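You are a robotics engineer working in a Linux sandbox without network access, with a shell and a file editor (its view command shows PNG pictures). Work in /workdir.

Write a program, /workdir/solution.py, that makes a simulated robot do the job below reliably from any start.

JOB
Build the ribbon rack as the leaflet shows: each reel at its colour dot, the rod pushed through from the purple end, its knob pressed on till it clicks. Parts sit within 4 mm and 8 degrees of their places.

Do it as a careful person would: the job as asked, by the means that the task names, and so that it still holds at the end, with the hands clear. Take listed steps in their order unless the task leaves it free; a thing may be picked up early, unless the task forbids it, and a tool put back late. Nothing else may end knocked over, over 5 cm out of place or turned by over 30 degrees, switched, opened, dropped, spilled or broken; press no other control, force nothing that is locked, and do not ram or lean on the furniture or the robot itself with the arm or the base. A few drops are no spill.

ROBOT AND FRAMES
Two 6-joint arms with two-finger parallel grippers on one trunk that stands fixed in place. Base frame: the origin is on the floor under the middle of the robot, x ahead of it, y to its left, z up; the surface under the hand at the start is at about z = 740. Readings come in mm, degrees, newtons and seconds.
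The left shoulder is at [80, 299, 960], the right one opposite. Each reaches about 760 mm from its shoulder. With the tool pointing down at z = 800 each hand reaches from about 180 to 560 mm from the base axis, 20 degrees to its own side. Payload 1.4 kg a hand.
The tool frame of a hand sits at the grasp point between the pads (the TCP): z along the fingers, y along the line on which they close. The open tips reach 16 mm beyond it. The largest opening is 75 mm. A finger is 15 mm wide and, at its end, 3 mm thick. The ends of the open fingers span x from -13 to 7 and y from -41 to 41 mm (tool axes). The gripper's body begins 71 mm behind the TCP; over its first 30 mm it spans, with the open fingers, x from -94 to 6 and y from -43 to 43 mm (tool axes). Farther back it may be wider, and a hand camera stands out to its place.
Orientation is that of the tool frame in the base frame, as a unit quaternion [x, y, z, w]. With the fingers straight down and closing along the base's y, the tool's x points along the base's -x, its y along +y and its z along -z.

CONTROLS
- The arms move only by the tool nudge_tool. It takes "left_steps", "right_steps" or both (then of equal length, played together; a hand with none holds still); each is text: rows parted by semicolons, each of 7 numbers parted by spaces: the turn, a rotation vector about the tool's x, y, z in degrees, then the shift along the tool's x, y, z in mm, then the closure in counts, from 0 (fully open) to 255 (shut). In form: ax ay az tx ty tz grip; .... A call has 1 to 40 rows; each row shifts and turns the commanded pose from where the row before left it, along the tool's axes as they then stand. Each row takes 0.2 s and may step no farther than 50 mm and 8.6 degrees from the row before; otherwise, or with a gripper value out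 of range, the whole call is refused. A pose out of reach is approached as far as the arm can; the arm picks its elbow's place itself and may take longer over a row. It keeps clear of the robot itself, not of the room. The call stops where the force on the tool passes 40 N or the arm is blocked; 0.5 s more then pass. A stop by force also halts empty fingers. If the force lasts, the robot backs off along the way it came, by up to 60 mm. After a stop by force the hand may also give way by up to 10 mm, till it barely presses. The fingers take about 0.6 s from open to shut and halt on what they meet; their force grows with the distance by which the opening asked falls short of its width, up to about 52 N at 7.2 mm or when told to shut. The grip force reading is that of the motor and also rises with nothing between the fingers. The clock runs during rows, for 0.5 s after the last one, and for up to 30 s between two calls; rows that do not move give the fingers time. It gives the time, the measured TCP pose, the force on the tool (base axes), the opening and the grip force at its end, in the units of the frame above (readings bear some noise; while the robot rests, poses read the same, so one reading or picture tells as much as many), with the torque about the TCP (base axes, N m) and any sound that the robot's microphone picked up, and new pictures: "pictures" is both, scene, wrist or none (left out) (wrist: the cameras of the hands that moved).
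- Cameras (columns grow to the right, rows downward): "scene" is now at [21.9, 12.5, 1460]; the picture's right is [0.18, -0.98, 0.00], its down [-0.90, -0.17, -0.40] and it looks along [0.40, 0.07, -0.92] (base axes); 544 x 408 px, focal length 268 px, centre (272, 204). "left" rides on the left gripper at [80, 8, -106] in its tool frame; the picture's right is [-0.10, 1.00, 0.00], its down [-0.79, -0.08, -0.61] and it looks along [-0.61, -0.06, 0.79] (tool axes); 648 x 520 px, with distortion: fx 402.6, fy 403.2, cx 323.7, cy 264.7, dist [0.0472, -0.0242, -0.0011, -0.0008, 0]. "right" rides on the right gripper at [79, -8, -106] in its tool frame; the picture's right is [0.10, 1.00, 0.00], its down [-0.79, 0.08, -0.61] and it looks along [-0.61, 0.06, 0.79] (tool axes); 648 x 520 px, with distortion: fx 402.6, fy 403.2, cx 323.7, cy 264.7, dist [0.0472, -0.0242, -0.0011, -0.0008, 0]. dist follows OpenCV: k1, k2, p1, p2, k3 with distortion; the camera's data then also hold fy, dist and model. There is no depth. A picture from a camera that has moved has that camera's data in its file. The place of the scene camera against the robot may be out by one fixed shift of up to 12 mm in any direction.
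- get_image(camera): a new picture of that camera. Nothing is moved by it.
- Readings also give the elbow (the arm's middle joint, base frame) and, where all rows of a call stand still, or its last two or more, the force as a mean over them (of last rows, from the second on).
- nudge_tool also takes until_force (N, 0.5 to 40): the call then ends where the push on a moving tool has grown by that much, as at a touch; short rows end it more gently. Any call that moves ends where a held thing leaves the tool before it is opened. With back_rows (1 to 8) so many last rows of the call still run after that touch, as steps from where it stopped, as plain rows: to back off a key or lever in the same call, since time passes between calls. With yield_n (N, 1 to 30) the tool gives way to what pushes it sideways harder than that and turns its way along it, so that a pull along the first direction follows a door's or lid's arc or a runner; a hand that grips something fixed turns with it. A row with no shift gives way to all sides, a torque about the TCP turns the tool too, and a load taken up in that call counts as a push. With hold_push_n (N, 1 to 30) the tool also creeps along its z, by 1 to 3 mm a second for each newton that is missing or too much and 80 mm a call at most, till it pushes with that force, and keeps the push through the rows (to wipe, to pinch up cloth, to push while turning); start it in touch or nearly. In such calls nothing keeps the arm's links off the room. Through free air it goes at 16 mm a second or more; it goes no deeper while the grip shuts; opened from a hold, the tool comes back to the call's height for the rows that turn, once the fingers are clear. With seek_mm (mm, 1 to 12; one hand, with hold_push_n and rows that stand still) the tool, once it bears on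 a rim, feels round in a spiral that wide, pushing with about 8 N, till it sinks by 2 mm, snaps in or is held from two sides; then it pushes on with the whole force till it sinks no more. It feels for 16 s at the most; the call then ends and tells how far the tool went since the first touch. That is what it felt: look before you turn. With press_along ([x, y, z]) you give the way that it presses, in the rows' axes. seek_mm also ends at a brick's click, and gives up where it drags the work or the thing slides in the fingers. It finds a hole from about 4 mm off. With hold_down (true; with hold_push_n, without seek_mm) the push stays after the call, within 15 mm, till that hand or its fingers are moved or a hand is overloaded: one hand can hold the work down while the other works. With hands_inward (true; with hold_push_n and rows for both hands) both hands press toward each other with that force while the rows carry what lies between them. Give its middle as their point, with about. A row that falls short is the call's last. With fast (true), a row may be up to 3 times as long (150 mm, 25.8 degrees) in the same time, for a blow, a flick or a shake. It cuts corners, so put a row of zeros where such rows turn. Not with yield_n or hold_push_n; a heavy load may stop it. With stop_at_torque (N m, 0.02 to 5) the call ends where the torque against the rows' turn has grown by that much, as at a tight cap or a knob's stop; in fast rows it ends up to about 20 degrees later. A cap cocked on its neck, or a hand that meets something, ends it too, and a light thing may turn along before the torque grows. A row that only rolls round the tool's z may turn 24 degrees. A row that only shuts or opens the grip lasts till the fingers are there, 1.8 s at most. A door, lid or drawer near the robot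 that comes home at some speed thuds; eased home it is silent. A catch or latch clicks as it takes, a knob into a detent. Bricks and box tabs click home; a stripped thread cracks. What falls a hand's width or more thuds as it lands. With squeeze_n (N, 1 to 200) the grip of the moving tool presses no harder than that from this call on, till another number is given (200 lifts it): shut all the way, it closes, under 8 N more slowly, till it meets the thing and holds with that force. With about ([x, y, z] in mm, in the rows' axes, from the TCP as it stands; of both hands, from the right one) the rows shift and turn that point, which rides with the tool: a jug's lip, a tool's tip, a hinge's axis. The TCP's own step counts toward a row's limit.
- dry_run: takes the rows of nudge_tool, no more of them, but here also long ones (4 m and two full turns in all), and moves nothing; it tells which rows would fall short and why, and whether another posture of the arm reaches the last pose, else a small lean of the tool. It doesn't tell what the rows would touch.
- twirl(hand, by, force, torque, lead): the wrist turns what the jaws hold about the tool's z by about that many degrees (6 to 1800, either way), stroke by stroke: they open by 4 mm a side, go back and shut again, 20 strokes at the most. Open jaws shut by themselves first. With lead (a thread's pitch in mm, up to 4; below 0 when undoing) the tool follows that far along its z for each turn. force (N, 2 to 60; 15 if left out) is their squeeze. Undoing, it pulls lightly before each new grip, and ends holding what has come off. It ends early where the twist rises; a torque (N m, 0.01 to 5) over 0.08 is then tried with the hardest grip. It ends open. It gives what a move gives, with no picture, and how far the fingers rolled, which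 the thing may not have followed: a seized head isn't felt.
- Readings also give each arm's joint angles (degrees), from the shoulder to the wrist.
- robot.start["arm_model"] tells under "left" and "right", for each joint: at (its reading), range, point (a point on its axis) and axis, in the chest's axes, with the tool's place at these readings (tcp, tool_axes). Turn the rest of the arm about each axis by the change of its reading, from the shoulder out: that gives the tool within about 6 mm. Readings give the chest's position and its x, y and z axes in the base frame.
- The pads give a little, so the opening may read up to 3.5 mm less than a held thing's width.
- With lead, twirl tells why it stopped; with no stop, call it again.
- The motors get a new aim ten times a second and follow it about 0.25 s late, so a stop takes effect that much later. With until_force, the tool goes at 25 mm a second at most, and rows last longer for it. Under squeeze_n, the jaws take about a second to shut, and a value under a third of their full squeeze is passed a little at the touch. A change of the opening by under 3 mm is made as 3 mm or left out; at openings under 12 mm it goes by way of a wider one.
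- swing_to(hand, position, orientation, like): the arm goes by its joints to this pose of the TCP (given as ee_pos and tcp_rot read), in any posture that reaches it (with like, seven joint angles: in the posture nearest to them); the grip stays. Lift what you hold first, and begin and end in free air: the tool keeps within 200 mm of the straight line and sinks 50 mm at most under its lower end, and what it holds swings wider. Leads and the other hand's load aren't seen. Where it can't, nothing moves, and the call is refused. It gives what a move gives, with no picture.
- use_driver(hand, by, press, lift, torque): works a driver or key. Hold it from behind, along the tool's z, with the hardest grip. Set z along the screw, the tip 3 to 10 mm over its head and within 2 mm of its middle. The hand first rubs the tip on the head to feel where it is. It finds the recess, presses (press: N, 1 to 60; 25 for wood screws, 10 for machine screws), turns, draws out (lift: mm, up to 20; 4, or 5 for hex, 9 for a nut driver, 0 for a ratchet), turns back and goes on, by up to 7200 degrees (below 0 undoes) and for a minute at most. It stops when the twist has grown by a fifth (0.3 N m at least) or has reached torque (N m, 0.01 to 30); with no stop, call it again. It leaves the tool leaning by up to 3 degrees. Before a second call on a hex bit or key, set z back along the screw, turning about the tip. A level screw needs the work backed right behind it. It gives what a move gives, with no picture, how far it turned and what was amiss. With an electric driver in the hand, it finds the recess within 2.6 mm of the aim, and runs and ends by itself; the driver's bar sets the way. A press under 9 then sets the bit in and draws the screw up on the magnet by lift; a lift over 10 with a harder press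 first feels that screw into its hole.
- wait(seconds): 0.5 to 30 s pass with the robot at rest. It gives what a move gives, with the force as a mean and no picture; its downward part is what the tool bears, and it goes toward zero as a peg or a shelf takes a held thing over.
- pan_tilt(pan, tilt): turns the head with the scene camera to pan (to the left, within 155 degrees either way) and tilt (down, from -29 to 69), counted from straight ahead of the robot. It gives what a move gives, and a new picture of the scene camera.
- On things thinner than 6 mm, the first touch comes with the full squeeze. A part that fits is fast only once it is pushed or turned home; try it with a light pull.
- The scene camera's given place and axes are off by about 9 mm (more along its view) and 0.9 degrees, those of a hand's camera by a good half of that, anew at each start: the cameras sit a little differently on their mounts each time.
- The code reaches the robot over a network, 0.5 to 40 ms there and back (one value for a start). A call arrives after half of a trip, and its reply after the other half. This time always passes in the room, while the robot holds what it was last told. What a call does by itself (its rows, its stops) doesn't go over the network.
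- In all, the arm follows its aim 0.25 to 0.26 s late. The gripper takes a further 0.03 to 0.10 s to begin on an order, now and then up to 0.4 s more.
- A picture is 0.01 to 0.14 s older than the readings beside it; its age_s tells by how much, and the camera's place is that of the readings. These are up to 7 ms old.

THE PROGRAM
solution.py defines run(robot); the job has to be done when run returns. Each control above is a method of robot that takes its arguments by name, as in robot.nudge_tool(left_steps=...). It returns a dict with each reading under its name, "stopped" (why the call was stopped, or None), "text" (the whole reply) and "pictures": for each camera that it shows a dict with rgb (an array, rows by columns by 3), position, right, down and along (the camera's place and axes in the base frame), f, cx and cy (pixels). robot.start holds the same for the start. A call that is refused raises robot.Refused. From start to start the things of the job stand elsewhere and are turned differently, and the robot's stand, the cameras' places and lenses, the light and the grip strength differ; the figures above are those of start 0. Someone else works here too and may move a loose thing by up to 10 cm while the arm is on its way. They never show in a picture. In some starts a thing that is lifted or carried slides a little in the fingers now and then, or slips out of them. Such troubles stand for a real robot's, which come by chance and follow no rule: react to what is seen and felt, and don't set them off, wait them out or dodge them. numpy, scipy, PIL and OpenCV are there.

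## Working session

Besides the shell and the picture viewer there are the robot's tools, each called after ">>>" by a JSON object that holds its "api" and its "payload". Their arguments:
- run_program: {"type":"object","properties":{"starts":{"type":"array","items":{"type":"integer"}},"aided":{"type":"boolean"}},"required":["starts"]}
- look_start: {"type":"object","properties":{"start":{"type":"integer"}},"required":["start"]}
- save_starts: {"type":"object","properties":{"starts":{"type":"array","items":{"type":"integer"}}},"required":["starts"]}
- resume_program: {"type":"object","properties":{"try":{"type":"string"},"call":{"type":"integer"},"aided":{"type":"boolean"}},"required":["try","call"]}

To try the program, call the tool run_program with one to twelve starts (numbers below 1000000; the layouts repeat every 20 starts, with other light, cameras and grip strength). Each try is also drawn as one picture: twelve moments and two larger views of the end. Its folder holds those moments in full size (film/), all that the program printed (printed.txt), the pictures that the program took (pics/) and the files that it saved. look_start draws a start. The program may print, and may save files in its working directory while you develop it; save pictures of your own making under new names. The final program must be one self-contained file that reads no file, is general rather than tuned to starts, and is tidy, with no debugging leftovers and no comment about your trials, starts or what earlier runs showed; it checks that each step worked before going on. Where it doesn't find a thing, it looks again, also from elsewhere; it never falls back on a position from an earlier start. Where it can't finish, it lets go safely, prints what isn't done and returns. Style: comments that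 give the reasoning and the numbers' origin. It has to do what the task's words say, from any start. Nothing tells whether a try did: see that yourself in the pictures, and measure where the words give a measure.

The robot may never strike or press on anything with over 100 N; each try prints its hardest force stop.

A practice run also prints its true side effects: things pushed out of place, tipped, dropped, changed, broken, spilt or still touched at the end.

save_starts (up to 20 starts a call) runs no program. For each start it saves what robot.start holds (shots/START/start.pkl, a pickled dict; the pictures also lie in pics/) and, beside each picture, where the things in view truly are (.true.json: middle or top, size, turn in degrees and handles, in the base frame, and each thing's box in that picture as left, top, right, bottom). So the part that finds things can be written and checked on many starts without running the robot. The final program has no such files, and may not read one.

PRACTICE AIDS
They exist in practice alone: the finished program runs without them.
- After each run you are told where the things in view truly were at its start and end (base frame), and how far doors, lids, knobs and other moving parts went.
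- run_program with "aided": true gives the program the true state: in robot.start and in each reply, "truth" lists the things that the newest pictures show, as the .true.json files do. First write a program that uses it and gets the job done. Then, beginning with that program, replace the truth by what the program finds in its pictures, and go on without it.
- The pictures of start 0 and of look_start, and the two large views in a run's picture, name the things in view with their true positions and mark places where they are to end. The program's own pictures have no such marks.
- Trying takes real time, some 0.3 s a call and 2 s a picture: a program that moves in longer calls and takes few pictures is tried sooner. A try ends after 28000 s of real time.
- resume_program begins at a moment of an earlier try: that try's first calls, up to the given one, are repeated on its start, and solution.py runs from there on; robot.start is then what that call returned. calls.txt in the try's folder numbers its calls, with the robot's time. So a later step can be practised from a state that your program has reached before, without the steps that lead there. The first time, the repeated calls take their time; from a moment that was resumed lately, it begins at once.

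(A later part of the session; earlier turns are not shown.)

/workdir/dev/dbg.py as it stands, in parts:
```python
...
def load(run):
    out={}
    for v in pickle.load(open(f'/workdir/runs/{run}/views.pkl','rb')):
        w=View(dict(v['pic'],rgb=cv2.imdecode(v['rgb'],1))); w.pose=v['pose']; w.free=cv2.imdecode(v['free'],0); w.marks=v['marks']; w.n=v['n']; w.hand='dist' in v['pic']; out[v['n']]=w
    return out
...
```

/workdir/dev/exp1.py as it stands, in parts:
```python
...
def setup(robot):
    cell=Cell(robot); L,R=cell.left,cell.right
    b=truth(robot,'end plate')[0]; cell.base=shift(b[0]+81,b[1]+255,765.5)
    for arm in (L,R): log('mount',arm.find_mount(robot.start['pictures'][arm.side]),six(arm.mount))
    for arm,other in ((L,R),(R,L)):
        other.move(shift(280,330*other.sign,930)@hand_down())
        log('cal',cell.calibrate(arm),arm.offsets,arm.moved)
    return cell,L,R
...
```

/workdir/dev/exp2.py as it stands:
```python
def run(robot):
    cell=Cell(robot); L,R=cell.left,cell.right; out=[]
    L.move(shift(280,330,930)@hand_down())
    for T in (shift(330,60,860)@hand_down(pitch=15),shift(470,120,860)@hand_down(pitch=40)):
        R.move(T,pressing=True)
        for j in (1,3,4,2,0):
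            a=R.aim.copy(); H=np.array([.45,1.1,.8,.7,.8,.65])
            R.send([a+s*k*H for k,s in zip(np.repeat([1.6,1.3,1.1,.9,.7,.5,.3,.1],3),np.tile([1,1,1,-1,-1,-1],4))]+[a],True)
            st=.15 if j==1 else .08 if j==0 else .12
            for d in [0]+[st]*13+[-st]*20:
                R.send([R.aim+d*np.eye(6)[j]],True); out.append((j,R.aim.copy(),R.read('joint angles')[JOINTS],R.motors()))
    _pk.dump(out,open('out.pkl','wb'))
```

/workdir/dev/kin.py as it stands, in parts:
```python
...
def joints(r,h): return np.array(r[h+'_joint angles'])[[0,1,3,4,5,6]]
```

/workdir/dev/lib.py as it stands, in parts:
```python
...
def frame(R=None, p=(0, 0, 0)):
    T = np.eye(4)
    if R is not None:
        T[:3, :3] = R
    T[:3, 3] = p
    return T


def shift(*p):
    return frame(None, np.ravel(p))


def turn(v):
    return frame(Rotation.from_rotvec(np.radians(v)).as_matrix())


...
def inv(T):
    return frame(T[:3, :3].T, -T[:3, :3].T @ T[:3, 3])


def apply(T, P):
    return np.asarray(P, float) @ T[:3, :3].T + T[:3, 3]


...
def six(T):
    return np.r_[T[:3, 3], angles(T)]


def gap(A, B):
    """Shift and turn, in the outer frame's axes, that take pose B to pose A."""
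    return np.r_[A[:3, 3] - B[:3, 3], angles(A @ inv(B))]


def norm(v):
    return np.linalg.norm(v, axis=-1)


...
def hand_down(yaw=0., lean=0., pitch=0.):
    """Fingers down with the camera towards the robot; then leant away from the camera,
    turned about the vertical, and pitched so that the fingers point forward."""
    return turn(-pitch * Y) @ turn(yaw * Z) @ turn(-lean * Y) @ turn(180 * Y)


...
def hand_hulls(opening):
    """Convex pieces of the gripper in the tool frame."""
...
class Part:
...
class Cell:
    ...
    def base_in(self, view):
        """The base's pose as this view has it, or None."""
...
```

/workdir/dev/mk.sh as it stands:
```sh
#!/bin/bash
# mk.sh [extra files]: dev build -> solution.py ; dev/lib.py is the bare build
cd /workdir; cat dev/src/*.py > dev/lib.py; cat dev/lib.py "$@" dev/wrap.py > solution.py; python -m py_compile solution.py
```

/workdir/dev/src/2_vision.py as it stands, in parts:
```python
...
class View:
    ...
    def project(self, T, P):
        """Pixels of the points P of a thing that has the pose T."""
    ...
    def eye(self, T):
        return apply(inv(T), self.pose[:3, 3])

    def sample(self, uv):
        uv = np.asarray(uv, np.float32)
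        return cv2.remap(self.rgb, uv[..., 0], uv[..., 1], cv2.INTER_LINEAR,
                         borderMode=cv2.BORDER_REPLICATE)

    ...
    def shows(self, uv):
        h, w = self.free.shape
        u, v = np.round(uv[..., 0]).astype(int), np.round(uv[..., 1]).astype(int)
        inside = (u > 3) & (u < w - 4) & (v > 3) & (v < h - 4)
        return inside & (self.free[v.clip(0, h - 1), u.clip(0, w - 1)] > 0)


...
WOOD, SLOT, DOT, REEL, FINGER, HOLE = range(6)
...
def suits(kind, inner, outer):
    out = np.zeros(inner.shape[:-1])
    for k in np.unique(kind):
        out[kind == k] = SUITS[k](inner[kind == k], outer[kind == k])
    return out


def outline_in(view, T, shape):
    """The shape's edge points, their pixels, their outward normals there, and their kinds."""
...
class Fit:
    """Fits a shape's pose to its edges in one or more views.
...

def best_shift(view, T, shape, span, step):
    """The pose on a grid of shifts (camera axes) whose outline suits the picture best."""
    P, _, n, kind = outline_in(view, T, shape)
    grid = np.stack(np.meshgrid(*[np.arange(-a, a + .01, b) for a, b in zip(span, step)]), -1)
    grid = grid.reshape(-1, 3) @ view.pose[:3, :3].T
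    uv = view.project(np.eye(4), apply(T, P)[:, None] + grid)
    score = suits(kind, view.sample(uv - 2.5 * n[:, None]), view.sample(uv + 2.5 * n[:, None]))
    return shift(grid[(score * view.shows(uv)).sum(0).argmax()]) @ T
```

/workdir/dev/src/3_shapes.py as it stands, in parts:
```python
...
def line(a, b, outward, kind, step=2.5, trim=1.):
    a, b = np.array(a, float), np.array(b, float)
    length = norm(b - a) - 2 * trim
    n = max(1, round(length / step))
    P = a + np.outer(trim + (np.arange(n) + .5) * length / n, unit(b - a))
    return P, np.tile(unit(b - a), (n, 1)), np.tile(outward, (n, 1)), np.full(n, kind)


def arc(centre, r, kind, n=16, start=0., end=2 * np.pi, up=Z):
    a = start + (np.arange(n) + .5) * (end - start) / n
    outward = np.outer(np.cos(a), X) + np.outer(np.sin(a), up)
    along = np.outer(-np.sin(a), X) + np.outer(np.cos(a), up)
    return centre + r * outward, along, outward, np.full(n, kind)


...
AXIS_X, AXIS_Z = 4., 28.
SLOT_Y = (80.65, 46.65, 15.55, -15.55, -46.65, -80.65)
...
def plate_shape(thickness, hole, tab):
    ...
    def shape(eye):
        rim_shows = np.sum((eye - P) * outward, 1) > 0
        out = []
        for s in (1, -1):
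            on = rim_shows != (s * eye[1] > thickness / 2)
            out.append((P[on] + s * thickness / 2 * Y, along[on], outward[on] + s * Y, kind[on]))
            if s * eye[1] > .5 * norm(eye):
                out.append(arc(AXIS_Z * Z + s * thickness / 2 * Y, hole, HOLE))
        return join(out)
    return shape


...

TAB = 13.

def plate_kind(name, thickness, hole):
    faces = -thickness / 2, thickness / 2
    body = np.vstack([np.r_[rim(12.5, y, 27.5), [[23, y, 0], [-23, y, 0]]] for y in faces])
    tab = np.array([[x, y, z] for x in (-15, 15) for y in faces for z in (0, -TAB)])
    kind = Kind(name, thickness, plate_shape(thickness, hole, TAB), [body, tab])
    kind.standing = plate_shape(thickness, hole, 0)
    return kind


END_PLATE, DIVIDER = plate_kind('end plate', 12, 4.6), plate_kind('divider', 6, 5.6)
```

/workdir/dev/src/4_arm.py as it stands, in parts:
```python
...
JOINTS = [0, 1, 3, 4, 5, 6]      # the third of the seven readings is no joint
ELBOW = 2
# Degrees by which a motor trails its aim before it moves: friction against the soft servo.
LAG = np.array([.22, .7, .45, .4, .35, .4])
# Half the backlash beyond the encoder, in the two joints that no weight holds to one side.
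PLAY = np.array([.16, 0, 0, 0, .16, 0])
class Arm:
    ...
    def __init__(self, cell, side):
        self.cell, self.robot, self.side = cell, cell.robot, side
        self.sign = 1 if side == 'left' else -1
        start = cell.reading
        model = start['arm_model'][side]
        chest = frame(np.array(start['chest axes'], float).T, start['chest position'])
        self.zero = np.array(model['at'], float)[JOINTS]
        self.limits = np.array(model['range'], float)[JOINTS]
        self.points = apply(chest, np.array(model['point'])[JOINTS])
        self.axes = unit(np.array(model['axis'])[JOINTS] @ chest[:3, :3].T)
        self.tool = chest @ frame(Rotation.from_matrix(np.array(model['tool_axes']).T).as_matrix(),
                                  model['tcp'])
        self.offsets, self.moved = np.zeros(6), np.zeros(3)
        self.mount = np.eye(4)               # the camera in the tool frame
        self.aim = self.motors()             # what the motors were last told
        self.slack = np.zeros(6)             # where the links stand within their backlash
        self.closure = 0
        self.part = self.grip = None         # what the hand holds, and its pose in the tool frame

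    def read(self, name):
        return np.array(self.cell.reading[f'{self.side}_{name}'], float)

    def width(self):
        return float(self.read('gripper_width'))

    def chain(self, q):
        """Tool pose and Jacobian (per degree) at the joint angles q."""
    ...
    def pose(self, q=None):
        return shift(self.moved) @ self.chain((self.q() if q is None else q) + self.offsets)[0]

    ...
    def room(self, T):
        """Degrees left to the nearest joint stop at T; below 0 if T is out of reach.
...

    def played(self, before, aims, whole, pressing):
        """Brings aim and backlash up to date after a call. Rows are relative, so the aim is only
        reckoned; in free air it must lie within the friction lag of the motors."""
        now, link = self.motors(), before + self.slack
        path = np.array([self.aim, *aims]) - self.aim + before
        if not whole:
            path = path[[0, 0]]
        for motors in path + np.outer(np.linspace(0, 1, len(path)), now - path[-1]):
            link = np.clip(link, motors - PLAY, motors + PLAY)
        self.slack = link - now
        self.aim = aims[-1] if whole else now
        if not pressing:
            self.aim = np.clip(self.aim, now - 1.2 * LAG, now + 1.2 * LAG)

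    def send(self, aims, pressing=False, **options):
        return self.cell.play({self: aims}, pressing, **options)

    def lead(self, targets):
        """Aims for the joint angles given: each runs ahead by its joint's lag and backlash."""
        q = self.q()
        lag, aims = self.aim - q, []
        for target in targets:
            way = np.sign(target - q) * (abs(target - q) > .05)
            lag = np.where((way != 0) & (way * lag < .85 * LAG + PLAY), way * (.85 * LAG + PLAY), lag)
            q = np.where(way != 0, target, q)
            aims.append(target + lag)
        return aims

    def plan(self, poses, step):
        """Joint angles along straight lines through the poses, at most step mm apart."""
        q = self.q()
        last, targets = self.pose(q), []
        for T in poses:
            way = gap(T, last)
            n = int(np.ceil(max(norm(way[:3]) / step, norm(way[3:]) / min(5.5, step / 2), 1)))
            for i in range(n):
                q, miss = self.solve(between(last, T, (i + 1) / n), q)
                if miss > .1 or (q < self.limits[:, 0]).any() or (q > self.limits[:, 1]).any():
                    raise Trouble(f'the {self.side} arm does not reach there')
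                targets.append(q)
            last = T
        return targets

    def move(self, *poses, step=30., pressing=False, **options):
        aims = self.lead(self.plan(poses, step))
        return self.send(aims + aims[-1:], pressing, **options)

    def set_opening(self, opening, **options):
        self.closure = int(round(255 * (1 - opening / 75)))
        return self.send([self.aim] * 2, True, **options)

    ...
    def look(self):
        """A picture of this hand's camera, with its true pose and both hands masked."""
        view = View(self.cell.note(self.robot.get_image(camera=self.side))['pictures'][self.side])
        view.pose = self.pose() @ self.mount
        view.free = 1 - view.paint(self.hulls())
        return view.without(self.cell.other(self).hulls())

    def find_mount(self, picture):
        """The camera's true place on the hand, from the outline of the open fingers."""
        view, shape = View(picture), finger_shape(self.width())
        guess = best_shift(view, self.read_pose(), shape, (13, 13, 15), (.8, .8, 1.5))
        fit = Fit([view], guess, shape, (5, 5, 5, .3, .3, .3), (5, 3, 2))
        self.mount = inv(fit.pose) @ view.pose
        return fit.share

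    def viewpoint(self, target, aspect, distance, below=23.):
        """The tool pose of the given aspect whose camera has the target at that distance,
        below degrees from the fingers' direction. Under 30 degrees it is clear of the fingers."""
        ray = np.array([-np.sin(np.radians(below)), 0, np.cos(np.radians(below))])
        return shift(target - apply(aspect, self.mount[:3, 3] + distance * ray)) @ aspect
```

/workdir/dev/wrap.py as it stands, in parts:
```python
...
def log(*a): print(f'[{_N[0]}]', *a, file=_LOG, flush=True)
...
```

```bash
cd /workdir
python - <<'E'
import re
p='dev/src/4_arm.py'; s=open(p).read()
s=s.replace('''ELBOW = 2
''','''SHOULDER, ELBOW, WRIST = 1, 2, [3, 4, 5]
''').replace("LAG = np.array([.22, .7, .45, .4, .35, .4])","LAG = np.array([.28, .95, .5, .4, .45, .42])")
s=s.replace('''        self.closure = 0
''','''        self.band = np.c_[np.zeros(6), LAG]  # middle and half width of each joint's dead band
        self.doubt = np.array([np.diag([.4, lag / 4]) ** 2 for lag in LAG])
        self.closure = 0
''')
a=s.index('    def played('); b=s.index('    def send(')
s=s[:a]+'''    def played(self, before, aims, whole, pressing):
        """Brings aim, backlash and dead bands up to date after a call."""
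        now, link, (middle, half) = self.motors(), before + self.slack, self.band.T
        path = [before]
        for aim in aims * whole:
            path.append(np.clip(path[-1], aim - middle - half, aim - middle + half))
        for motors in path + np.outer(np.linspace(0, 1, len(path) + 1)[1:], now - path[-1]):
            link = np.clip(link, motors - PLAY, motors + PLAY)
        self.slack = link - now
        # Rows are relative, so after a stop it isn't known where the aim has got to.
        self.aim = aims[-1] if whole else now + middle
        self.doubt[:, 0, 0] += (.03 ** 2 + .002 * abs(now - before).max()) if whole else 1
        if whole and not pressing:
            # A joint that was dragged to the end shows one edge of its band, to about 0.2 degrees.
            for j, trail in enumerate(self.aim - middle - path[-1]):
                seen = self.aim[j] - middle[j] - now[j]
                way = np.sign(trail if abs(trail) > .99 * half[j] else seen * (abs(seen) > 1.5 * half[j]))
                if way:
                    H = np.array([1, way])
                    gain = self.doubt[j] @ H / (H @ self.doubt[j] @ H + .2 ** 2)
                    self.band[j] += gain * (seen - way * half[j])
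                    self.doubt[j] -= np.outer(gain, H @ self.doubt[j])

'''+s[b:]
a=s.index('    def lead('); b=s.index('    def plan(')
s=s[:a]+'''    def lead(self, targets):
        """Aims for the joint angles given. A joint that is to move is aimed ahead by its lag and
        backlash; one that is to stay is aimed at the middle of its band, where friction holds it."""
        (middle, half), link, motors = self.band.T, self.q(), self.motors()
        aim, aims = motors + middle, []
        for target in targets:
            way = np.sign(target - link) * (abs(target - link) > .06)
            aim = np.where(way != 0, target + middle + way * (half + PLAY), aim)
            link = np.where(way != 0, target, link)
            aims.append(aim)
        return aims

    def nudge(self, joints, wanted, point, rows=1, pressing=False):
        """Moves the tool's point with these joints alone; wanted maps axes (0 to 5) to steps."""
        q, at = self.q(), shift(point)
        J = np.array([gap(self.pose(q + d) @ at, self.pose(q) @ at) for d in .1 * np.eye(6)]).T / .1
        step = np.zeros(6)
        step[joints] = np.linalg.lstsq(J[np.ix_(list(wanted), joints)], list(wanted.values()))[0]
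        aims = self.lead([q + step * (i + 1) / rows for i in range(rows)])
        return self.send(aims + aims[-1:], pressing)

'''+s[b:]
open(p,'w').write(s)

p='dev/src/3_shapes.py'; s=open(p).read()
s=s.replace("TAB = 13.","TAB = 14.").replace("plate_shape(thickness, hole, TAB)","plate_shape(thickness, hole, TAB - .8)")
s=s.replace('''                out.append(arc(AXIS_Z * Z + s * thickness / 2 * Y, hole, HOLE))
''','''                out.append(arc(AXIS_Z * Z + s * thickness / 2 * Y, hole, HOLE))
            if s * eye[0] > 30 and eye[2] > 0:      # the near shoulder's corner
                out.append(line([23 * s, -thickness / 2, 0], [23 * s, thickness / 2, 0], s * X - Z, WOOD, 1))
''')
open(p,'w').write(s)

p='dev/src/2_vision.py'; s=open(p).read()
a=s.index('def best_shift')
s=s[:a]+'''def grid(*spans):
    """All combinations of values from -a to a in steps of b, for each (a, b)."""
    axes = [np.arange(-a, a + .01, b) for a, b in spans]
    return np.stack(np.meshgrid(*axes), -1).reshape(-1, len(spans))


def best_of(views, T, shape, poses):
    """Of poses near T, the one whose outline suits the pictures best."""
    total = 0
    for view in views:
        P, _, n, kind = outline_in(view, T, shape)
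        uv = view.project(np.eye(4), np.einsum('kij,pj->pki', poses[:, :3, :3], P) + poses[:, :3, 3])
        score = suits(kind, view.sample(uv - 2.5 * n[:, None]), view.sample(uv + 2.5 * n[:, None]))
        total = total + (score * view.shows(uv)).sum(0)
    return poses[np.argmax(total)]


def best_shift(view, T, shape, *spans):
    """The best pose on a grid of shifts along the camera's axes."""
    steps = grid(*spans) @ view.pose[:3, :3].T
    poses = np.tile(T, (len(steps), 1, 1))
    poses[:, :3, 3] += steps
    return best_of([view], T, shape, poses)


'''
open(p,'w').write(s)
p='dev/src/4_arm.py'; s=open(p).read()
s=s.replace("shape, (13, 13, 15), (.8, .8, 1.5))","shape, (13, .8), (13, .8), (15, 1.5))"); open(p,'w').write(s)

s=open('dev/exp3.py').read()
a=s.index('def run(robot)')
open('dev/expbase.py','w').write(s[:a])
E
cat > dev/exp3.py <<'E'
def run(robot):
    cell,L,R=setup(robot); B0=cell.base.copy(); rng=np.random.default_rng(int(abs(R.offsets[0])*1000))
    for slot,(x,y),kind in ((1,(-81,-205),DIVIDER),(5,(-81,-255),END_PLATE)):
        T=shift(B0[0,3]+x,B0[1,3]+y,764); shape=kind.standing
        pitch=[p for p in range(10,60,5) if min(R.room(cell.base@shift(4,SLOT_Y[slot],z)@hand_down(pitch=p)) for z in (32,110))>4][0]; log('pitch',pitch)
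        grasp=shift(0,0,32)@hand_down(pitch=pitch)
        R.move(shift(0,0,85)@T@grasp); R.set_opening(40)
        R.move(shift(0,25,45)@T@grasp); v=R.look()
        f=Fit([v],best_shift(v,T,shape,(8,.7),(8,.7),(0,1)),shape,(4,4,1,.5,.5,2),prior=T); log('plate',six(f.pose),f.count,f.share,f.error)
        T=f.pose
        R.move(shift(0,0,25)@T@grasp,T@grasp,step=10); log('at grasp',gap(T@grasp,R.pose()))
        R.set_opening(0); log('width',R.width(),gap(T@grasp,R.pose()))
        R.part=Part(kind,T); G=inv(R.pose())@T; G[1,3]=0; G=frame(turn(np.degrees(np.arctan2(G[0,2],G[0,0]))*Y)[:3,:3],G[:3,3]); R.grip=G
        R.move(shift(0,0,20)@R.pose(),step=5); R.move(shift(0,0,85)@T@grasp)
        spot=cell.base@shift(-30,-128,42)
        R.move(shift(0,0,40)@spot@grasp,spot@grasp)
        L.move(L.viewpoint(spot[:3,3],hand_down(-85,15),350,33))
        vs=[R.look(),L.look()]; Bs=[cell.base_in(v) for v in vs]
        for v,B in zip(vs,Bs): log('  base',six(inv(cell.base)@B)); v.pose=Bs[0]@inv(B)@v.pose
        T0=R.pose()@R.grip
        g=best_of(vs,T0,kind.shape,np.array([T0@shift(x,0,z+28)@turn(a*Y)@shift(0,0,-28) for x,z,a in grid((7,1),(6,1),(9,3))]))
        f=Fit(vs,g,kind.shape,(5,.2,5,.2,5,.2),(4,3,2),prior=T0); new=inv(R.pose())@f.pose
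        log('held',six(inv(R.grip)@new),f.count,f.share,f.error); R.grip=new
        L.move(shift(0,120,0)@L.pose())
        S=shift(AXIS_X,SLOT_Y[slot],0); tip=R.grip@shift(0,0,-TAB); pt=tip[:3,3]
        def rel(): return six(inv(cell.base@S)@R.pose()@tip)
        def see():
            B=cell.base_in(R.look())
            if B is not None: cell.base=B
            return rel()
        def at(p,rot=(0,0,0)): return cell.base@S@shift(p)@turn(np.array(rot,float))@inv(tip)
        R.move(shift(0,0,40)@spot@grasp,at((0,0,68)),at((0,0,8)),step=20)
        for trial in range(16):
            mode='AB'[trial//8]; rot=np.array((0,4.,0) if mode=='B' else (0,0,0.)); e=np.array([-1.5*(mode=='B'),0]); b0=cell.base.copy()
            r=see(); n=0
            J=R.chain(R.q())[1]; slope=J[:2,1]/J[2,1]
            for i in range(5):
                r=rel(); miss=e-(r[:2]-slope*r[2])
                if norm(miss)>4 or norm(r[3:]-rot)>1.5 or not 1<r[2]<7: R.move(at([*(e+3.5*slope),3.5],rot))
                elif norm(miss)>.6: R.nudge(WRIST,{0:miss[0],1:miss[1],5:-r[5]},pt)
                else: break
            hov=rel()
            R.nudge([SHOULDER],{2:-hov[2]-8},pt,3,True); F=R.read('wrist_force'); r0=rel(); r=see()
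            log('TRIAL',kind.name,mode,'n',i,'pred',(hov[:2]-slope*hov[2]),'z',round(hov[2],1),'end',r,'F',F,'read-seen',(r0-r)[:3])
            if r[2]<-2: R.move(shift(0,0,4-r[2])@R.pose(),step=3)
            else: R.nudge([SHOULDER],{2:3},pt)
        log('band',R.band.T)
        R.move(at((0,0,68))); R.move(shift(0,0,85)@T@grasp); R.move(shift(0,0,15)@T@grasp); R.set_opening(30); R.part=None
        R.move(shift(0,0,85)@T@grasp)
E
dev/mk.sh dev/expbase.py dev/exp3.py
```

```text
(no output)
```

>>> {"api": "run_program", "payload": {"starts": [0,16], "aided": true}}

```text
start 0: the program ran to its end; ended at 261 s after 309 calls; force stops 0; side effects: none; picture: runs/012_start0/film.png
truly, at the start (base frame, mm): rack divider middle [228.0, -170.0, 777.0], turned -90.0 degrees; end plate middle [228.0, -220.0, 777.0], turned -90.0 degrees; rack divider middle [228.0, -270.0, 777.0], turned -90.0 degrees; rack divider middle [328.0, -170.0, 777.0], turned -90.0 degrees; rack divider middle [328.0, -220.0, 777.0], turned -90.0 degrees; end plate middle [328.0, -270.0, 777.0], turned -90.0 degrees; ribbon reel middle [238.0, 265.0, 776.0], turned 179.0 degrees; ribbon reel middle [343.0, 265.0, 776.0], turned 178.0 degrees; ribbon reel middle [238.0, 315.0, 776.0], turned 179.0 degrees; ribbon reel middle [343.0, 315.0, 776.0], turned 178.0 degrees; ribbon reel middle [238.0, 215.0, 776.0], turned 178.0 degrees; rack rod middle [443.0, 7.0, 766.0], turned 0.0 degrees; end knob middle [443.0, 193.0, 759.0], turned -93.0 degrees; rack base middle [309.0, 35.0, 761.0], turned -90.0 degrees; ribbon project board middle [323.0, 20.0, 753.0], turned -90.0 degrees; leaflet middle [614.0, 42.0, 873.0], turned -92.0 degrees
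truly, at the end (base frame, mm): rack divider middle [228.0, -170.0, 777.0], turned -90.0 degrees; end plate middle [231.0, -220.0, 782.0], turned -90.0 degrees; rack divider middle [228.0, -270.0, 777.0], turned -90.0 degrees; rack divider middle [328.0, -170.0, 777.0], turned -90.0 degrees; rack divider middle [328.0, -220.0, 777.0], turned -90.0 degrees; end plate middle [328.0, -270.0, 777.0], turned -90.0 degrees; ribbon reel middle [238.0, 265.0, 776.0], turned 180.0 degrees; ribbon reel middle [343.0, 265.0, 776.0], turned 180.0 degrees; ribbon reel middle [238.0, 315.0, 776.0], turned 180.0 degrees; ribbon reel middle [343.0, 315.0, 776.0], turned 180.0 degrees; ribbon reel middle [238.0, 215.0, 776.0], turned 180.0 degrees; rack rod middle [443.0, 7.0, 766.0], turned 0.0 degrees; rack base middle [309.0, 35.0, 761.0], turned -90.0 degrees; ribbon project board middle [323.0, 20.0, 753.0], turned -90.0 degrees; leaflet middle [614.0, 42.0, 873.0], turned -92.0 degrees

start 16: the program ran to its end; ended at 179 s after 202 calls; force stops 0; side effects: ribbon end0 is still touched; picture: runs/012_start16/film.png
truly, at the start (base frame, mm): rack divider middle [378.0, -120.0, 777.0], turned -90.0 degrees; end plate middle [378.0, -170.0, 777.0], turned -90.0 degrees; rack divider middle [378.0, -220.0, 777.0], turned -90.0 degrees; rack divider middle [478.0, -120.0, 777.0], turned -90.0 degrees; rack divider middle [478.0, -170.0, 777.0], turned -90.0 degrees; end plate middle [478.0, -220.0, 777.0], turned -90.0 degrees; ribbon reel middle [388.0, 315.0, 776.0], turned 179.0 degrees; ribbon reel middle [493.0, 315.0, 776.0], turned 178.0 degrees; ribbon reel middle [388.0, 365.0, 776.0], turned 179.0 degrees; ribbon reel middle [493.0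, 365.0, 776.0], turned 178.0 degrees; ribbon reel middle [388.0, 265.0, 776.0], turned 178.0 degrees; rack rod middle [593.0, 57.0, 766.0], turned 0.0 degrees; end knob middle [593.0, 243.0, 759.0], turned -93.0 degrees; rack base middle [459.0, 85.0, 761.0], turned -90.0 degrees; ribbon project board middle [473.0, 70.0, 753.0], turned -90.0 degrees
truly, at the end (base frame, mm): rack divider middle [378.0, -120.0, 777.0], turned -90.0 degrees; end plate middle [436.0, -45.0, 820.0], turned -90.0 degrees; rack divider middle [378.0, -220.0, 777.0], turned -90.0 degrees; rack divider middle [478.0, -120.0, 777.0], turned -90.0 degrees; rack divider middle [478.0, -170.0, 777.0], turned -90.0 degrees; end plate middle [478.0, -220.0, 777.0], turned -90.0 degrees; ribbon reel middle [388.0, 315.0, 776.0], turned 180.0 degrees; ribbon reel middle [493.0, 315.0, 776.0], turned 180.0 degrees; ribbon reel middle [388.0, 365.0, 776.0], turned 180.0 degrees; ribbon reel middle [493.0, 365.0, 776.0], turned 180.0 degrees; ribbon reel middle [388.0, 265.0, 776.0], turned 180.0 degrees; rack rod middle [593.0, 57.0, 766.0], turned 0.0 degrees; end knob middle [593.0, 243.0, 759.0], turned -91.0 degrees; ribbon project board middle [473.0, 70.0, 753.0], turned -90.0 degrees; rack base middle [459.0, 85.0, 761.0], turned -90.0 degrees; leaflet middle [776.0, 33.0, 873.0], turned -93.0 degrees
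Traceback (most recent call last):
  File "solution.py", line 860, in run
    try: _run(_Robot(robot))
         ~~~~^^^^^^^^^^^^^^^
  File "solution.py", line 803, in run
    R.move(shift(0,0,40)@spot@grasp,at((0,0,68)),at((0,0,8)),step=20)
    ~~~~~~^^^^^^^^^^^^^^^^^^^^^^^^^^^^^^^^^^^^^^^^^^^^^^^^^^^^^^^^^^^
  File "solution.py", line 611, in move
    aims = self.lead(self.plan(poses, step))
                     ~~~~~~~~~^^^^^^^^^^^^^
  File "solution.py", line 605, in plan
    raise Trouble(f'the {self.side} arm does not reach there')
<run_path>.Trouble: the right arm does not reach there
```

```bash
cd /workdir; cat > dev/lg.sh <<'E'
#!/bin/bash
# lg.sh run-glob pattern : compact log
for d in /workdir/runs/$1*; do echo "== $(basename $d)"; grep -E "${2:-.}" $d/log.txt | cut -c1-${3:-220} | sed 's/  */ /g; s/\[ /[/g; s/ \]/]/g; s/np.float64//g'; done
E
chmod +x dev/lg.sh; dev/lg.sh 012 "TRIAL|held|pitch|band|^ \[|Error|Trouble"
```

```text
== 012_start0
[26] pitch 10
[38] held [-2.46 -0.02 -0.93 0. -0.85 0.01] 61 0.6777777777777778 [0.26 0.14 0.37 0.2 1.16 0.2]
[48] TRIAL divider A n 4 pred [-6.25 -12.42] z 61.9 end [-0.04 -4. 61.52 -0.24 -0.35 0.06] F [0.2 0.1 -0.7] read-seen [-0.11 0.15 0.37]
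[57] TRIAL divider A n 4 pred [-5.49 -11.06] z 54.5 end [0.79 -2.13 55.02 0.2 -0.64 0.1] F [0.9 0.1 0.4] read-seen [-0.32 -0.46 -0.66]
[66] TRIAL divider A n 4 pred [-6.86 -12.14] z 49.1 end [-0.59 -3.37 49.45 0.06 -0.47 -0.23] F [0. 1.7 -0.1] read-seen [-0.13 -0.08 -0.33]
[75] TRIAL divider A n 4 pred [-6.46 -10.91] z 46.5 end [-1.12 -2.23 46.43 0.5 -0.44 -0.19] F [0.6 0. 0.8] read-seen [0.52 -0.37 0.03]
[84] TRIAL divider A n 4 pred [-5.94 -9.17] z 47.9 end [0.29 -0.01 48.41 1.16 -0.91 -0.09] F [1.2 1.2 1.5] read-seen [-0.24 -0.67 -0.5]
[93] TRIAL divider A n 4 pred [-5.12 -7.61] z 43.2 end [0.35 0.17 43.79 1.39 -1.08 -0.09] F [0.3 0.6 -0.1] read-seen [-0.06 -0.12 -0.49]
[102] TRIAL divider A n 4 pred [-4.83 -7.13] z 47.4 end [1.08 1.44 47.87 1.86 -1.4 -0.06] F [-0.3 -0.7 0.2] read-seen [0.09 -0.06 -0.44]
[111] TRIAL divider A n 4 pred [-3.25 -4.76] z 48.7 end [2.79 4.08 48.84 2.37 -1.77 -0.05] F [0.8 1.4 0.9] read-seen [0.07 -0.16 -0.11]
[120] TRIAL divider B n 4 pred [-5.62 0.2] z 35.4 end [-0.42 6.65 36.12 1.98 0.86 0.3] F [-1.6 -0.5 -0.8] read-seen [-0.72 -0.2 -0.77]
[129] TRIAL divider B n 4 pred [-4.11 -0.79] z 36.3 end [1.17 6.3 36.49 1.99 0.92 0.09] F [-2.1 -1. -0.1] read-seen [-0.13 0.09 -0.2]
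[138] TRIAL divider B n 4 pred [-0.98 1.43] z 37.3 end [4.71 8.91 37.87 2.71 0.64 -0.14] F [-0.8 -0.1 -0.1] read-seen [-0.65 -0.46 -0.63]
[147] TRIAL divider B n 4 pred [-0.18 0.14] z 30.4 end [4.44 6.15 31.01 2.24 1.68 0.44] F [-0.6 -1.3 1.] read-seen [-0.31 -0.17 -0.59]
[156] TRIAL divider B n 4 pred [0.16 0.13] z 28.7 end [4.85 5.77 29.19 2.37 2.13 0.22] F [-0.4 -0.6 0.2] read-seen [-0.33 0.26 -0.54]
[165] TRIAL divider B n 4 pred [0.45 -0.3] z 28.9 end [5.15 5.83 29.11 2.41 2.08 0.19] F [0. -0.3 0.3] read-seen [-0.12 0.07 -0.28]
[174] TRIAL divider B n 4 pred [0.82 -0.03] z 28.7 end [5.41 6.1 29.22 2.46 2.08 0.18] F [-0.1 -0.3 0.2] read-seen [-0.15 -0.15 -0.52]
[183] TRIAL divider B n 4 pred [0.36 -0.61] z 26.8 end [4.73 5.28 27.6 2.38 2.17 0.18] F [-0.7 -1.1 -0.1] read-seen [-0.2 -0.26 -0.77]
[184] band [[-0.24 -4.69 0.23 0.29 0.04 -0.47]
 [0.24 0.64 0.5 0.36 0.37 0.35]]
[189] pitch 10
[201] held [0.12 -0.07 -1.09 0.02 -0.89 0.03] 73 0.7373737373737373 [0.27 0.15 0.46 0.2 1.43 0.2]
[209] TRIAL end plate A n 3 pred [0.45 -0.22] z 4.7 end [2.21 0.36 0.6 -0.09 0.7 -0.07] F [-0.7 -0.3 5.7] read-seen [-0.77 -0.24 -0.2]
[216] TRIAL end plate A n 3 pred [0.43 -0.08] z 3.7 end [-0. -0.36 -4.9 -0.49 0.69 0.08] F [0.4 -0.2 0.4] read-seen [-0.35 -0.39 -0.11]
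[223] TRIAL end plate A n 3 pred [0.23 0.5] z 3.2 end [-0.03 -0.18 -3.57 -0.96 0.8 -0.01] F [0.4 0.4 0.6] read-seen [-0.74 0.06 -0.52]
[228] TRIAL end plate A n 1 pred [0.03 -0.24] z 1.7 end [0.01 -0.35 -3.96 -1.3 1.13 0.09] F [-0.4 -0.3 0.5] read-seen [-0.52 -0.36 -0.74]
[234] TRIAL end plate A n 2 pred [0.25 -0.44] z 3.2 end [-0.01 -0.35 -2.83 -0.67 0.54 -0.06] F [0.8 -0.6 0.5] read-seen [-0.24 -0.56 -0.53]
[242] TRIAL end plate A n 4 pred [-0.35 -0.46] z 3.3 end [0.02 -0.16 -2.67 -0.61 0.44 0.22] F [-0.5 0.5 0.7] read-seen [-0.49 -0.39 -0.89]
[248] TRIAL end plate A n 2 pred [-0.11 0.17] z 4.6 end [-1.37 -0.38 -0.54 -0.52 0.68 0.07] F [-0.9 -0.5 3.7] read-seen [0.07 -0.56 -1.15]
[254] TRIAL end plate A n 2 pred [-0.19 -0.05] z 2.4 end [-0.03 -0.32 -3.06 -0.71 0.5 0.04] F [0.6 -0.2 0.7] read-seen [-0.63 -0.15 -1.13]
[261] TRIAL end plate B n 3 pred [-1.05 0.29] z 3.9 end [-0.46 1.61 1.33 -0.13 4.33 -0.13] F [-1. 0.1 5.2] read-seen [-0.08 -0.82 -1.51]
[267] TRIAL end plate B n 2 pred [-1.33 0.31] z 1.3 end [-0.23 -0.33 -4.38 -0.8 4.47 -0.21] F [-0.5 -0.5 0.3] read-seen [-1.36 0.38 -0.42]
[274] TRIAL end plate B n 3 pred [-1.7 0.19] z 4.0 end [-2.15 -0.42 -1.46 -0.99 5.13 -0.11] F [-0.5 -1. 4.] read-seen [-0.65 -0.47 -1.08]
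[279] TRIAL end plate B n 1 pred [-1.55 0.05] z 3.3 end [-2.37 -0.39 -1.38 -0.4 4.55 -0.09] F [-0.9 -0.7 3.] read-seen [-0.26 -0.53 -1.05]
[283] TRIAL end plate B n 0 pred [-1.38 0.52] z 1.0 end [-1.74 -0.39 -1.39 -0.35 4.54 -0.16] F [-0.4 -0.5 3.8] read-seen [-0.93 -0.2 -1.29]
[289] TRIAL end plate B n 2 pred [-1.58 0.04] z 4.9 end [-3.34 -0.39 -1.3 -0.55 4.77 0.03] F [-0.4 -1.7 3.5] read-seen [0.34 -0.55 -0.83]
[298] TRIAL end plate B n 4 pred [-1.78 -0.18] z 2.8 end [-2.35 -0.4 -1.34 -0.68 4.58 0.03] F [-0.1 -1. 3.9] read-seen [-0.39 -0.61 -1.02]
[303] TRIAL end plate B n 1 pred [-1.38 0.34] z 2.4 end [-2.61 -0.38 -1.39 -0.51 4.67 -0.02] F [-0.3 0. 4.6] read-seen [-0.32 -0.66 -0.55]
[304] band [[-0.93 -3.91 0.24 0.31 -0.95 -1.13]
 [0.23 0.71 0.57 0.34 0.39 0.28]]
== 012_start16
[26] pitch 40
[38] held [-1.5 -0. 0.57 0.02 -0.21 0.03] 76 0.8172043010752689 [0.29 0.11 0.55 0.19 1.8 0.18]
[48] TRIAL divider A n 4 pred [-14.39 -53.41] z 69.3 end [-8.27 -45.67 68.97 0.08 -0.35 0.14] F [-0.8 -0.8 0.1] read-seen [0.27 -0.04 0.29]
[57] TRIAL divider A n 4 pred [-14.64 -52.27] z 68.6 end [-8.28 -44.83 69.27 0.14 -0.42 0.2] F [-0.5 -1.2 -0.2] read-seen [-0.19 0.02 -0.64]
[66] TRIAL divider A n 4 pred [-13.17 -45.58] z 75.9 end [-6.59 -37.58 75.77 1.11 -1.41 0.01] F [-0.5 0.1 0.3] read-seen [0. 0. 0.]
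[75] TRIAL divider A n 4 pred [-11.7 -43.83] z 78.2 end [-5.69 -36.36 78.18 1.3 -1.58 0.04] F [-1.6 -0.8 0.5] read-seen [0. 0. 0.]
[84] TRIAL divider A n 4 pred [-8.62 -38.38] z 84.6 end [-2.77 -31.17 84.64 2.15 -2.35 -0.09] F [-1.5 -1.2 0.] read-seen [0. 0. 0.]
[93] TRIAL divider A n 4 pred [-8.76 -35.18] z 85.9 end [-2.41 -27.15 86.53 2.72 -2.83 0.08] F [0.6 1. 0.9] read-seen [0. 0. 0.]
[102] TRIAL divider A n 4 pred [-6.02 -29.73] z 92.7 end [-0.31 -22.61 92.72 3.48 -3.5 -0.1] F [-0.9 -0.7 0.3] read-seen [0. 0. 0.]
[111] TRIAL divider A n 4 pred [-3.86 -27.58] z 95.5 end [1.46 -20.82 95.47 3.82 -3.9 -0.23] F [-1.2 -1.4 -0.2] read-seen [0. 0. 0.]
[120] TRIAL divider B n 4 pred [0.3 -20.59] z 101.1 end [5.42 -14.17 101.06 4.9 -4.67 -0.27] F [-0.7 -2. 0.2] read-seen [0. 0. 0.]
[129] TRIAL divider B n 4 pred [0.02 -18.42] z 101.4 end [4.76 -12.35 101.43 5.24 -4.65 -0.53] F [0.2 -1.4 0.5] read-seen [0. 0. 0.]
[138] TRIAL divider B n 4 pred [0.85 -14.55] z 102.3 end [4.96 -9.36 102.33 5.51 -4.27 -0.37] F [-0.8 -2.7 -0.1] read-seen [0. 0. 0.]
[147] TRIAL divider B n 4 pred [1.58 -13.41] z 102.4 end [5.83 -8.05 102.43 5.61 -4.31 -0.35] F [-0.9 -1.6 -0.5] read-seen [0. 0. 0.]
[156] TRIAL divider B n 4 pred [2.99 -9.33] z 104.9 end [7.6 -3.5 104.9 6.23 -4.31 -0.22] F [-1.1 -1.1 0.3] read-seen [0. 0. 0.]
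[165] TRIAL divider B n 4 pred [3.6 -6.24] z 105.7 end [7.48 -1.33 105.68 6.31 -3.89 -0.06] F [-0.9 -2.1 -1.1] read-seen [0. 0. 0.]
[174] TRIAL divider B n 4 pred [2.96 -5.41] z 105.8 end [7.21 -0.03 105.72 6.77 -3.76 -0.34] F [-1.2 -1.5 -0.3] read-seen [0. 0. 0.]
[183] TRIAL divider B n 4 pred [2.04 -4.58] z 103.5 end [6.25 0.74 103.51 6.8 -3.32 -0.38] F [-1.4 -0.9 -1.5] read-seen [0. 0. 0.]
[184] band [[0.01 -5.17 2.41 -1.28 0.12 -0.17]
 [0.25 0.74 0.59 0.49 0.42 0.4]]
[189] pitch 10
[201] held [-0.42 -0.07 -1.9 0.02 -0.5 0.02] 79 0.7596153846153846 [0.23 0.12 0.36 0.19 1.11 0.19]
 raise Trouble(f'the {self.side} arm does not reach there')
<run_path>.Trouble: the right arm does not reach there
```

```bash
cd /workdir && dev/lg.sh 012 ">>" 260 | awk 'NR<5 || /==/ || (c++%25==0)' ; python - <<'E'
import pickle,numpy as np
np.set_printoptions(suppress=True,precision=0,linewidth=200)
for r in ('012_start0','012_start16'):
    L=pickle.load(open(f'/workdir/runs/{r}/joints.pkl','rb'))
    for l in L:
        if 36<=l['n']<=42: print(l['n'],l['side'],l['T'][:3,3],l['q'],l['ok'])
E
```

```text
== 012_start0
[40] >> nudge_tool None right hand out of reach, approached as far as the arm can: row 12 (row 12: the arm would meet the other arm; short by 6.0 mm and 0.0 degrees)
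[42] >> nudge_tool None right hand out of reach, approached as far as the arm can: row 1 (row 1: the arm would meet the other arm; short by 18.0 mm and 1.0 degrees)
[43] >> nudge_tool None right hand out of reach, approached as far as the arm can: row 1 (row 1: the arm would meet the other arm; short by 38.0 mm and 1.0 degrees)
[44] >> nudge_tool None right hand out of reach, approached as far as the arm can: row 1 (row 1: the arm would meet the other arm; short by 34.0 mm and 1.0 degrees)
[81] >> nudge_tool None right hand out of reach, approached as far as the arm can: row 1 (row 1: the arm would meet the other arm; short by 29.0 mm and 1.0 degrees)
[118] >> nudge_tool None right hand out of reach, approached as far as the arm can: row 1 (row 1: the arm would meet the other arm; short by 19.0 mm and 2.0 degrees)
[155] >> nudge_tool None right hand out of reach, approached as far as the arm can: row 1 (row 1: the arm would meet the other arm; short by 18.0 mm and 2.0 degrees)
== 012_start16
[45] >> nudge_tool None right hand out of reach, approached as far as the arm can: row 1 (row 1: the arm would meet the other arm; short by 32.0 mm and 0.0 degrees)
[82] >> nudge_tool None right hand out of reach, approached as far as the arm can: row 1 (row 1: the arm would meet the other arm; short by 35.0 mm and 1.0 degrees)
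[119] >> nudge_tool None right hand out of reach, approached as far as the arm can: row 1 (row 1: the arm would meet the other arm; short by 43.0 mm and 4.0 degrees)
[159] >> nudge_tool None right hand out of reach, approached as far as the arm can: row 1 (row 1: the arm would meet the other arm; short by 28.0 mm and 3.0 degrees)
36 left [253.  67. 965.] [ 50.   4. 102.  62.  80. -37.] True
39 left [252. 188. 967.] [ 29. -12. 117.  67.  77. -57.] True
40 right [316.  74. 882.] [55. 44. 64. 65. 97. 53.] False
42 right [317.  77. 873.] [55. 45. 64. 64. 97. 53.] False
36 left [402. 126. 957.] [ 27.  23.  81.  67.  77. -51.] False
39 left [402. 244. 954.] [  9.  17.  89.  70.  75. -70.] True
40 right [453.  83. 878.] [ 51.  47.  64.  39. 119.  42.] False
42 right [453.  84. 879.] [ 51.  47.  64.  39. 119.  42.] False
```

View /workdir/runs/012_start16/film/05_75s.png

```text
The path /workdir/runs/012_start16/film/05_75s.png does not exist. Please provide a valid path.
```

```bash
cd /workdir && python dev/v.py 012_start0; python dev/v.py 012_start0 3 0.75 5r 9r 13r 18r 22r 26r
```

```text
[0, 0, 3, 5, 7, 9, 11, 13, 16, 18, 20, 22, 24, 26, 30, 37, 38, 41, 48, 50, 57, 59, 66, 68, 75, 77, 84, 86, 93, 95, 102, 104, 111, 113, 120, 122, 129, 131, 138, 140, 147, 149, 156, 158, 165, 167, 174, 176, 183, 193, 200, 201, 204, 209, 211, 216, 218, 223, 225, 228, 230, 234, 236, 242, 244, 248, 250, 254, 256, 261, 263, 267, 269, 274, 276, 279, 281, 283, 285, 289, 291, 298, 300, 303]
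```

View /workdir/pics/a.png

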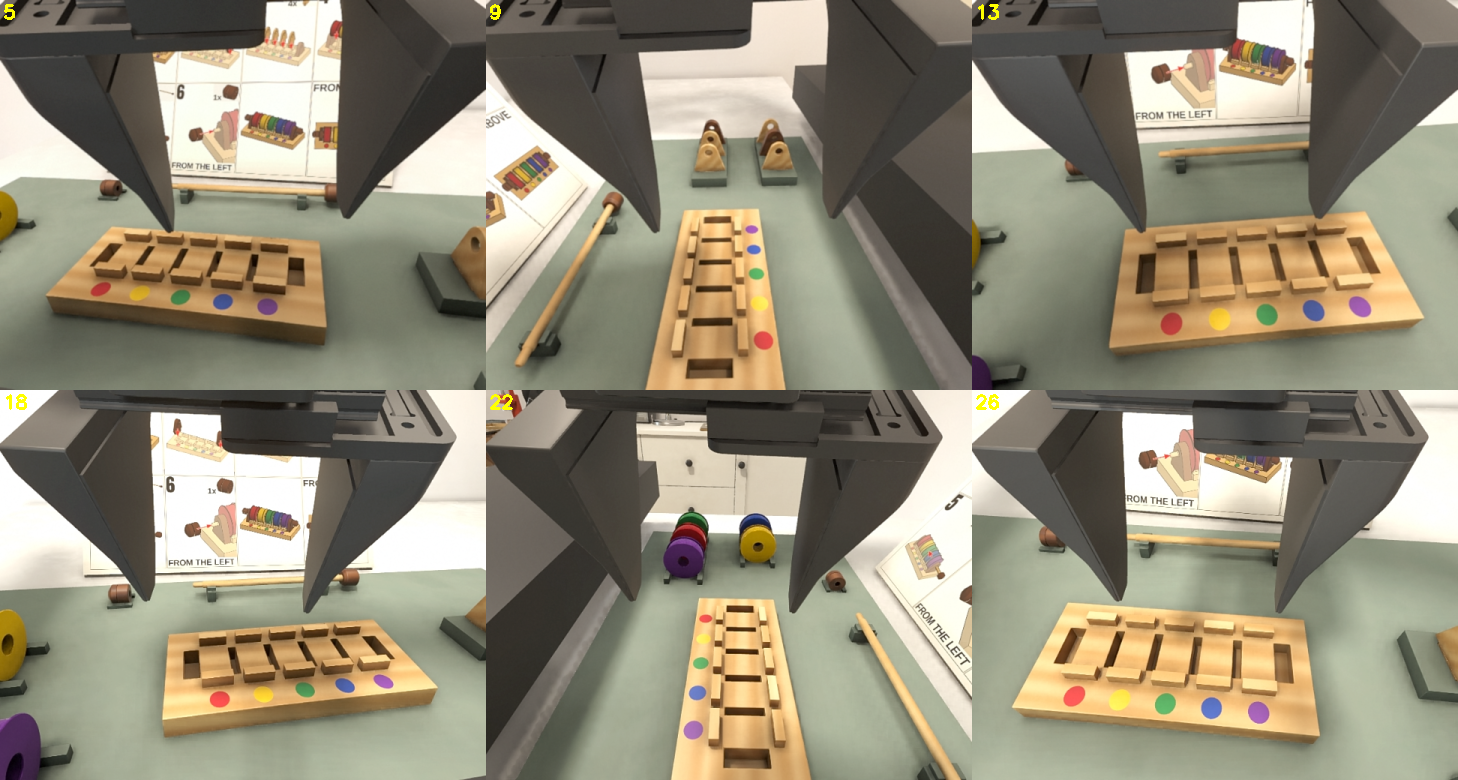

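```bash
cd /workdir && cat > dev/t28.py <<'E'
from dbg import *
class Rb: start=pickle.load(open('shots/1/start.pkl','rb'))
c=Cell(Rb); L,R=c.left,c.right
def rng(arm,f,ps,m=5):
    ok=[p for p in ps if min(arm.room(T) for T in f(p))>m]; return f'{ok[0]}..{ok[-1]}' if ok else '-'
for bx,by in ((309,35),(309,85),(409,85),(459,85),(509,35),(509,85)):
    B=shift(bx,by,765.5); P=range(-40,65,5); print('base',bx,by)
    print('  slots R',[rng(R,lambda p:[B@shift(4,y,z)@hand_down(pitch=p) for z in (32,104)],P) for y in SLOT_Y],'pick',[rng(R,lambda p:[B@shift(x,y,z)@hand_down(pitch=p) for z in (30,104)],P) for x,y in ((-81,-205),(-81,-305),(19,-305),(-30,-128))])
    print('  reels L',[rng(L,lambda p:[B@shift(x,y,z)@turn(-p*Y)@shift(0,0,29)@hand_down() for z in (12,100)],P) for x,y in ((4,62),(4,-62),(-71,180),(-71,280),(34,280))])
    for lean in (20,35):
        print('  lean',lean,'rod pick',rng(R,lambda p:[B@shift(134,-127,z)@hand_down(90,lean,p) for z in (4,50)],P),'insert',rng(R,lambda p:[B@shift(4,y,32)@hand_down(90,lean,p) for y in (-305,-200,-100)],P),
          'knob pick',rng(L,lambda p:[B@shift(134,163,z)@hand_down(-90,lean,p) for z in (2,50)],P),'press',rng(L,lambda p:[B@shift(4,y,36)@hand_down(-90,lean,p) for y in (140,100)],P))
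for lean in (0,20,35):
  for h in (4,7,10):
    print('lean',lean,'h',h,'lowest finger pt rel axis, pitch 0/15/30/45 (open 34):',[min(apply(turn(-p*Y)@shift(0,0,h)@hand_down(90,lean),hl)[:,2].min() for hl in hand_hulls(34)).round(1).item() for p in (0,15,30,45)])
E
python dev/t28.py
```

```text
base 309 35
  slots R ['5..60', '-5..60', '-10..60', '-15..60', '-20..60', '-20..60'] pick ['-40..45', '-40..25', '-30..45', '-30..60']
  reels L ['-20..60', '-10..60', '-35..30', '-35..25', '-20..45']
  lean 20 rod pick -20..60 insert -40..30 knob pick -20..60 press -40..40
  lean 35 rod pick -25..60 insert -40..35 knob pick -25..55 press -40..30
base 309 85
  slots R ['25..60', '10..60', '0..60', '-5..60', '-10..60', '-15..60'] pick ['-40..60', '-40..30', '-25..50', '-25..60']
  reels L ['-20..60', '-15..60', '-35..25', '-35..30', '-20..45']
  lean 20 rod pick -20..60 insert -40..30 knob pick -20..55 press -40..30
  lean 35 rod pick -25..60 insert -40..30 knob pick -20..60 press -40..30
base 409 85
  slots R ['40..60', '30..60', '20..60', '15..60', '5..60', '0..60'] pick ['-25..60', '-25..50', '-10..60', '-10..60']
  reels L ['-10..60', '0..60', '-20..45', '-20..45', '-5..60']
  lean 20 rod pick 5..60 insert -25..55 knob pick -5..60 press -30..60
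  lean 35 rod pick -5..60 insert -30..55 knob pick -5..60 press -30..55
base 459 85
  slots R ['50..60', '40..60', '30..60', '25..60', '20..60', '10..60'] pick ['-15..60', '-20..60', '-5..60', '0..60']
  reels L ['0..60', '10..60', '-15..55', '-15..60', '0..60']
  lean 20 rod pick 15..60 insert -15..60 knob pick 5..60 press -20..60
  lean 35 rod pick 10..60 insert -20..60 knob pick 5..60 press -20..60
base 509 35
  slots R ['45..60', '40..60', '30..60', '25..60', '20..60', '15..60'] pick ['-10..60', '-15..60', '5..60', '5..60']
  reels L ['10..60', '25..60', '-5..60', '-5..60', '10..60']
  lean 20 rod pick 25..60 insert -5..60 knob pick 15..60 press -10..60
  lean 35 rod pick 20..60 insert -10..60 knob pick 15..60 press -15..60
base 509 85
  slots R ['60..60', '50..60', '40..60', '35..60', '30..60', '25..60'] pick ['-10..60', '-10..60', '5..60', '10..60']
  reels L ['5..60', '20..60', '-5..60', '-5..60', '10..60']
  lean 20 rod pick 30..60 insert 0..60 knob pick 15..60 press -10..60
  lean 35 rod pick 20..60 insert -10..60 knob pick 15..60 press -15..60
lean 0 h 4 lowest finger pt rel axis, pitch 0/15/30/45 (open 34): [-10.7, -15.4, -19.1, -21.5]
lean 0 h 7 lowest finger pt rel axis, pitch 0/15/30/45 (open 34): [-7.7, -12.5, -16.5, -19.4]
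lean 0 h 10 lowest finger pt rel axis, pitch 0/15/30/45 (open 34): [-4.7, -9.6, -13.9, -17.3]
lean 20 h 4 lowest finger pt rel axis, pitch 0/15/30/45 (open 34): [-12.0, -16.7, -20.3, -22.4]
lean 20 h 7 lowest finger pt rel axis, pitch 0/15/30/45 (open 34): [-9.0, -13.8, -17.7, -20.3]
lean 20 h 10 lowest finger pt rel axis, pitch 0/15/30/45 (open 34): [-6.0, -10.9, -15.1, -18.2]
lean 35 h 4 lowest finger pt rel axis, pitch 0/15/30/45 (open 34): [-11.8, -16.5, -20.0, -22.3]
lean 35 h 7 lowest finger pt rel axis, pitch 0/15/30/45 (open 34): [-8.8, -13.6, -17.4, -20.1]
lean 35 h 10 lowest finger pt rel axis, pitch 0/15/30/45 (open 34): [-5.8, -10.7, -14.8, -18.0]
```

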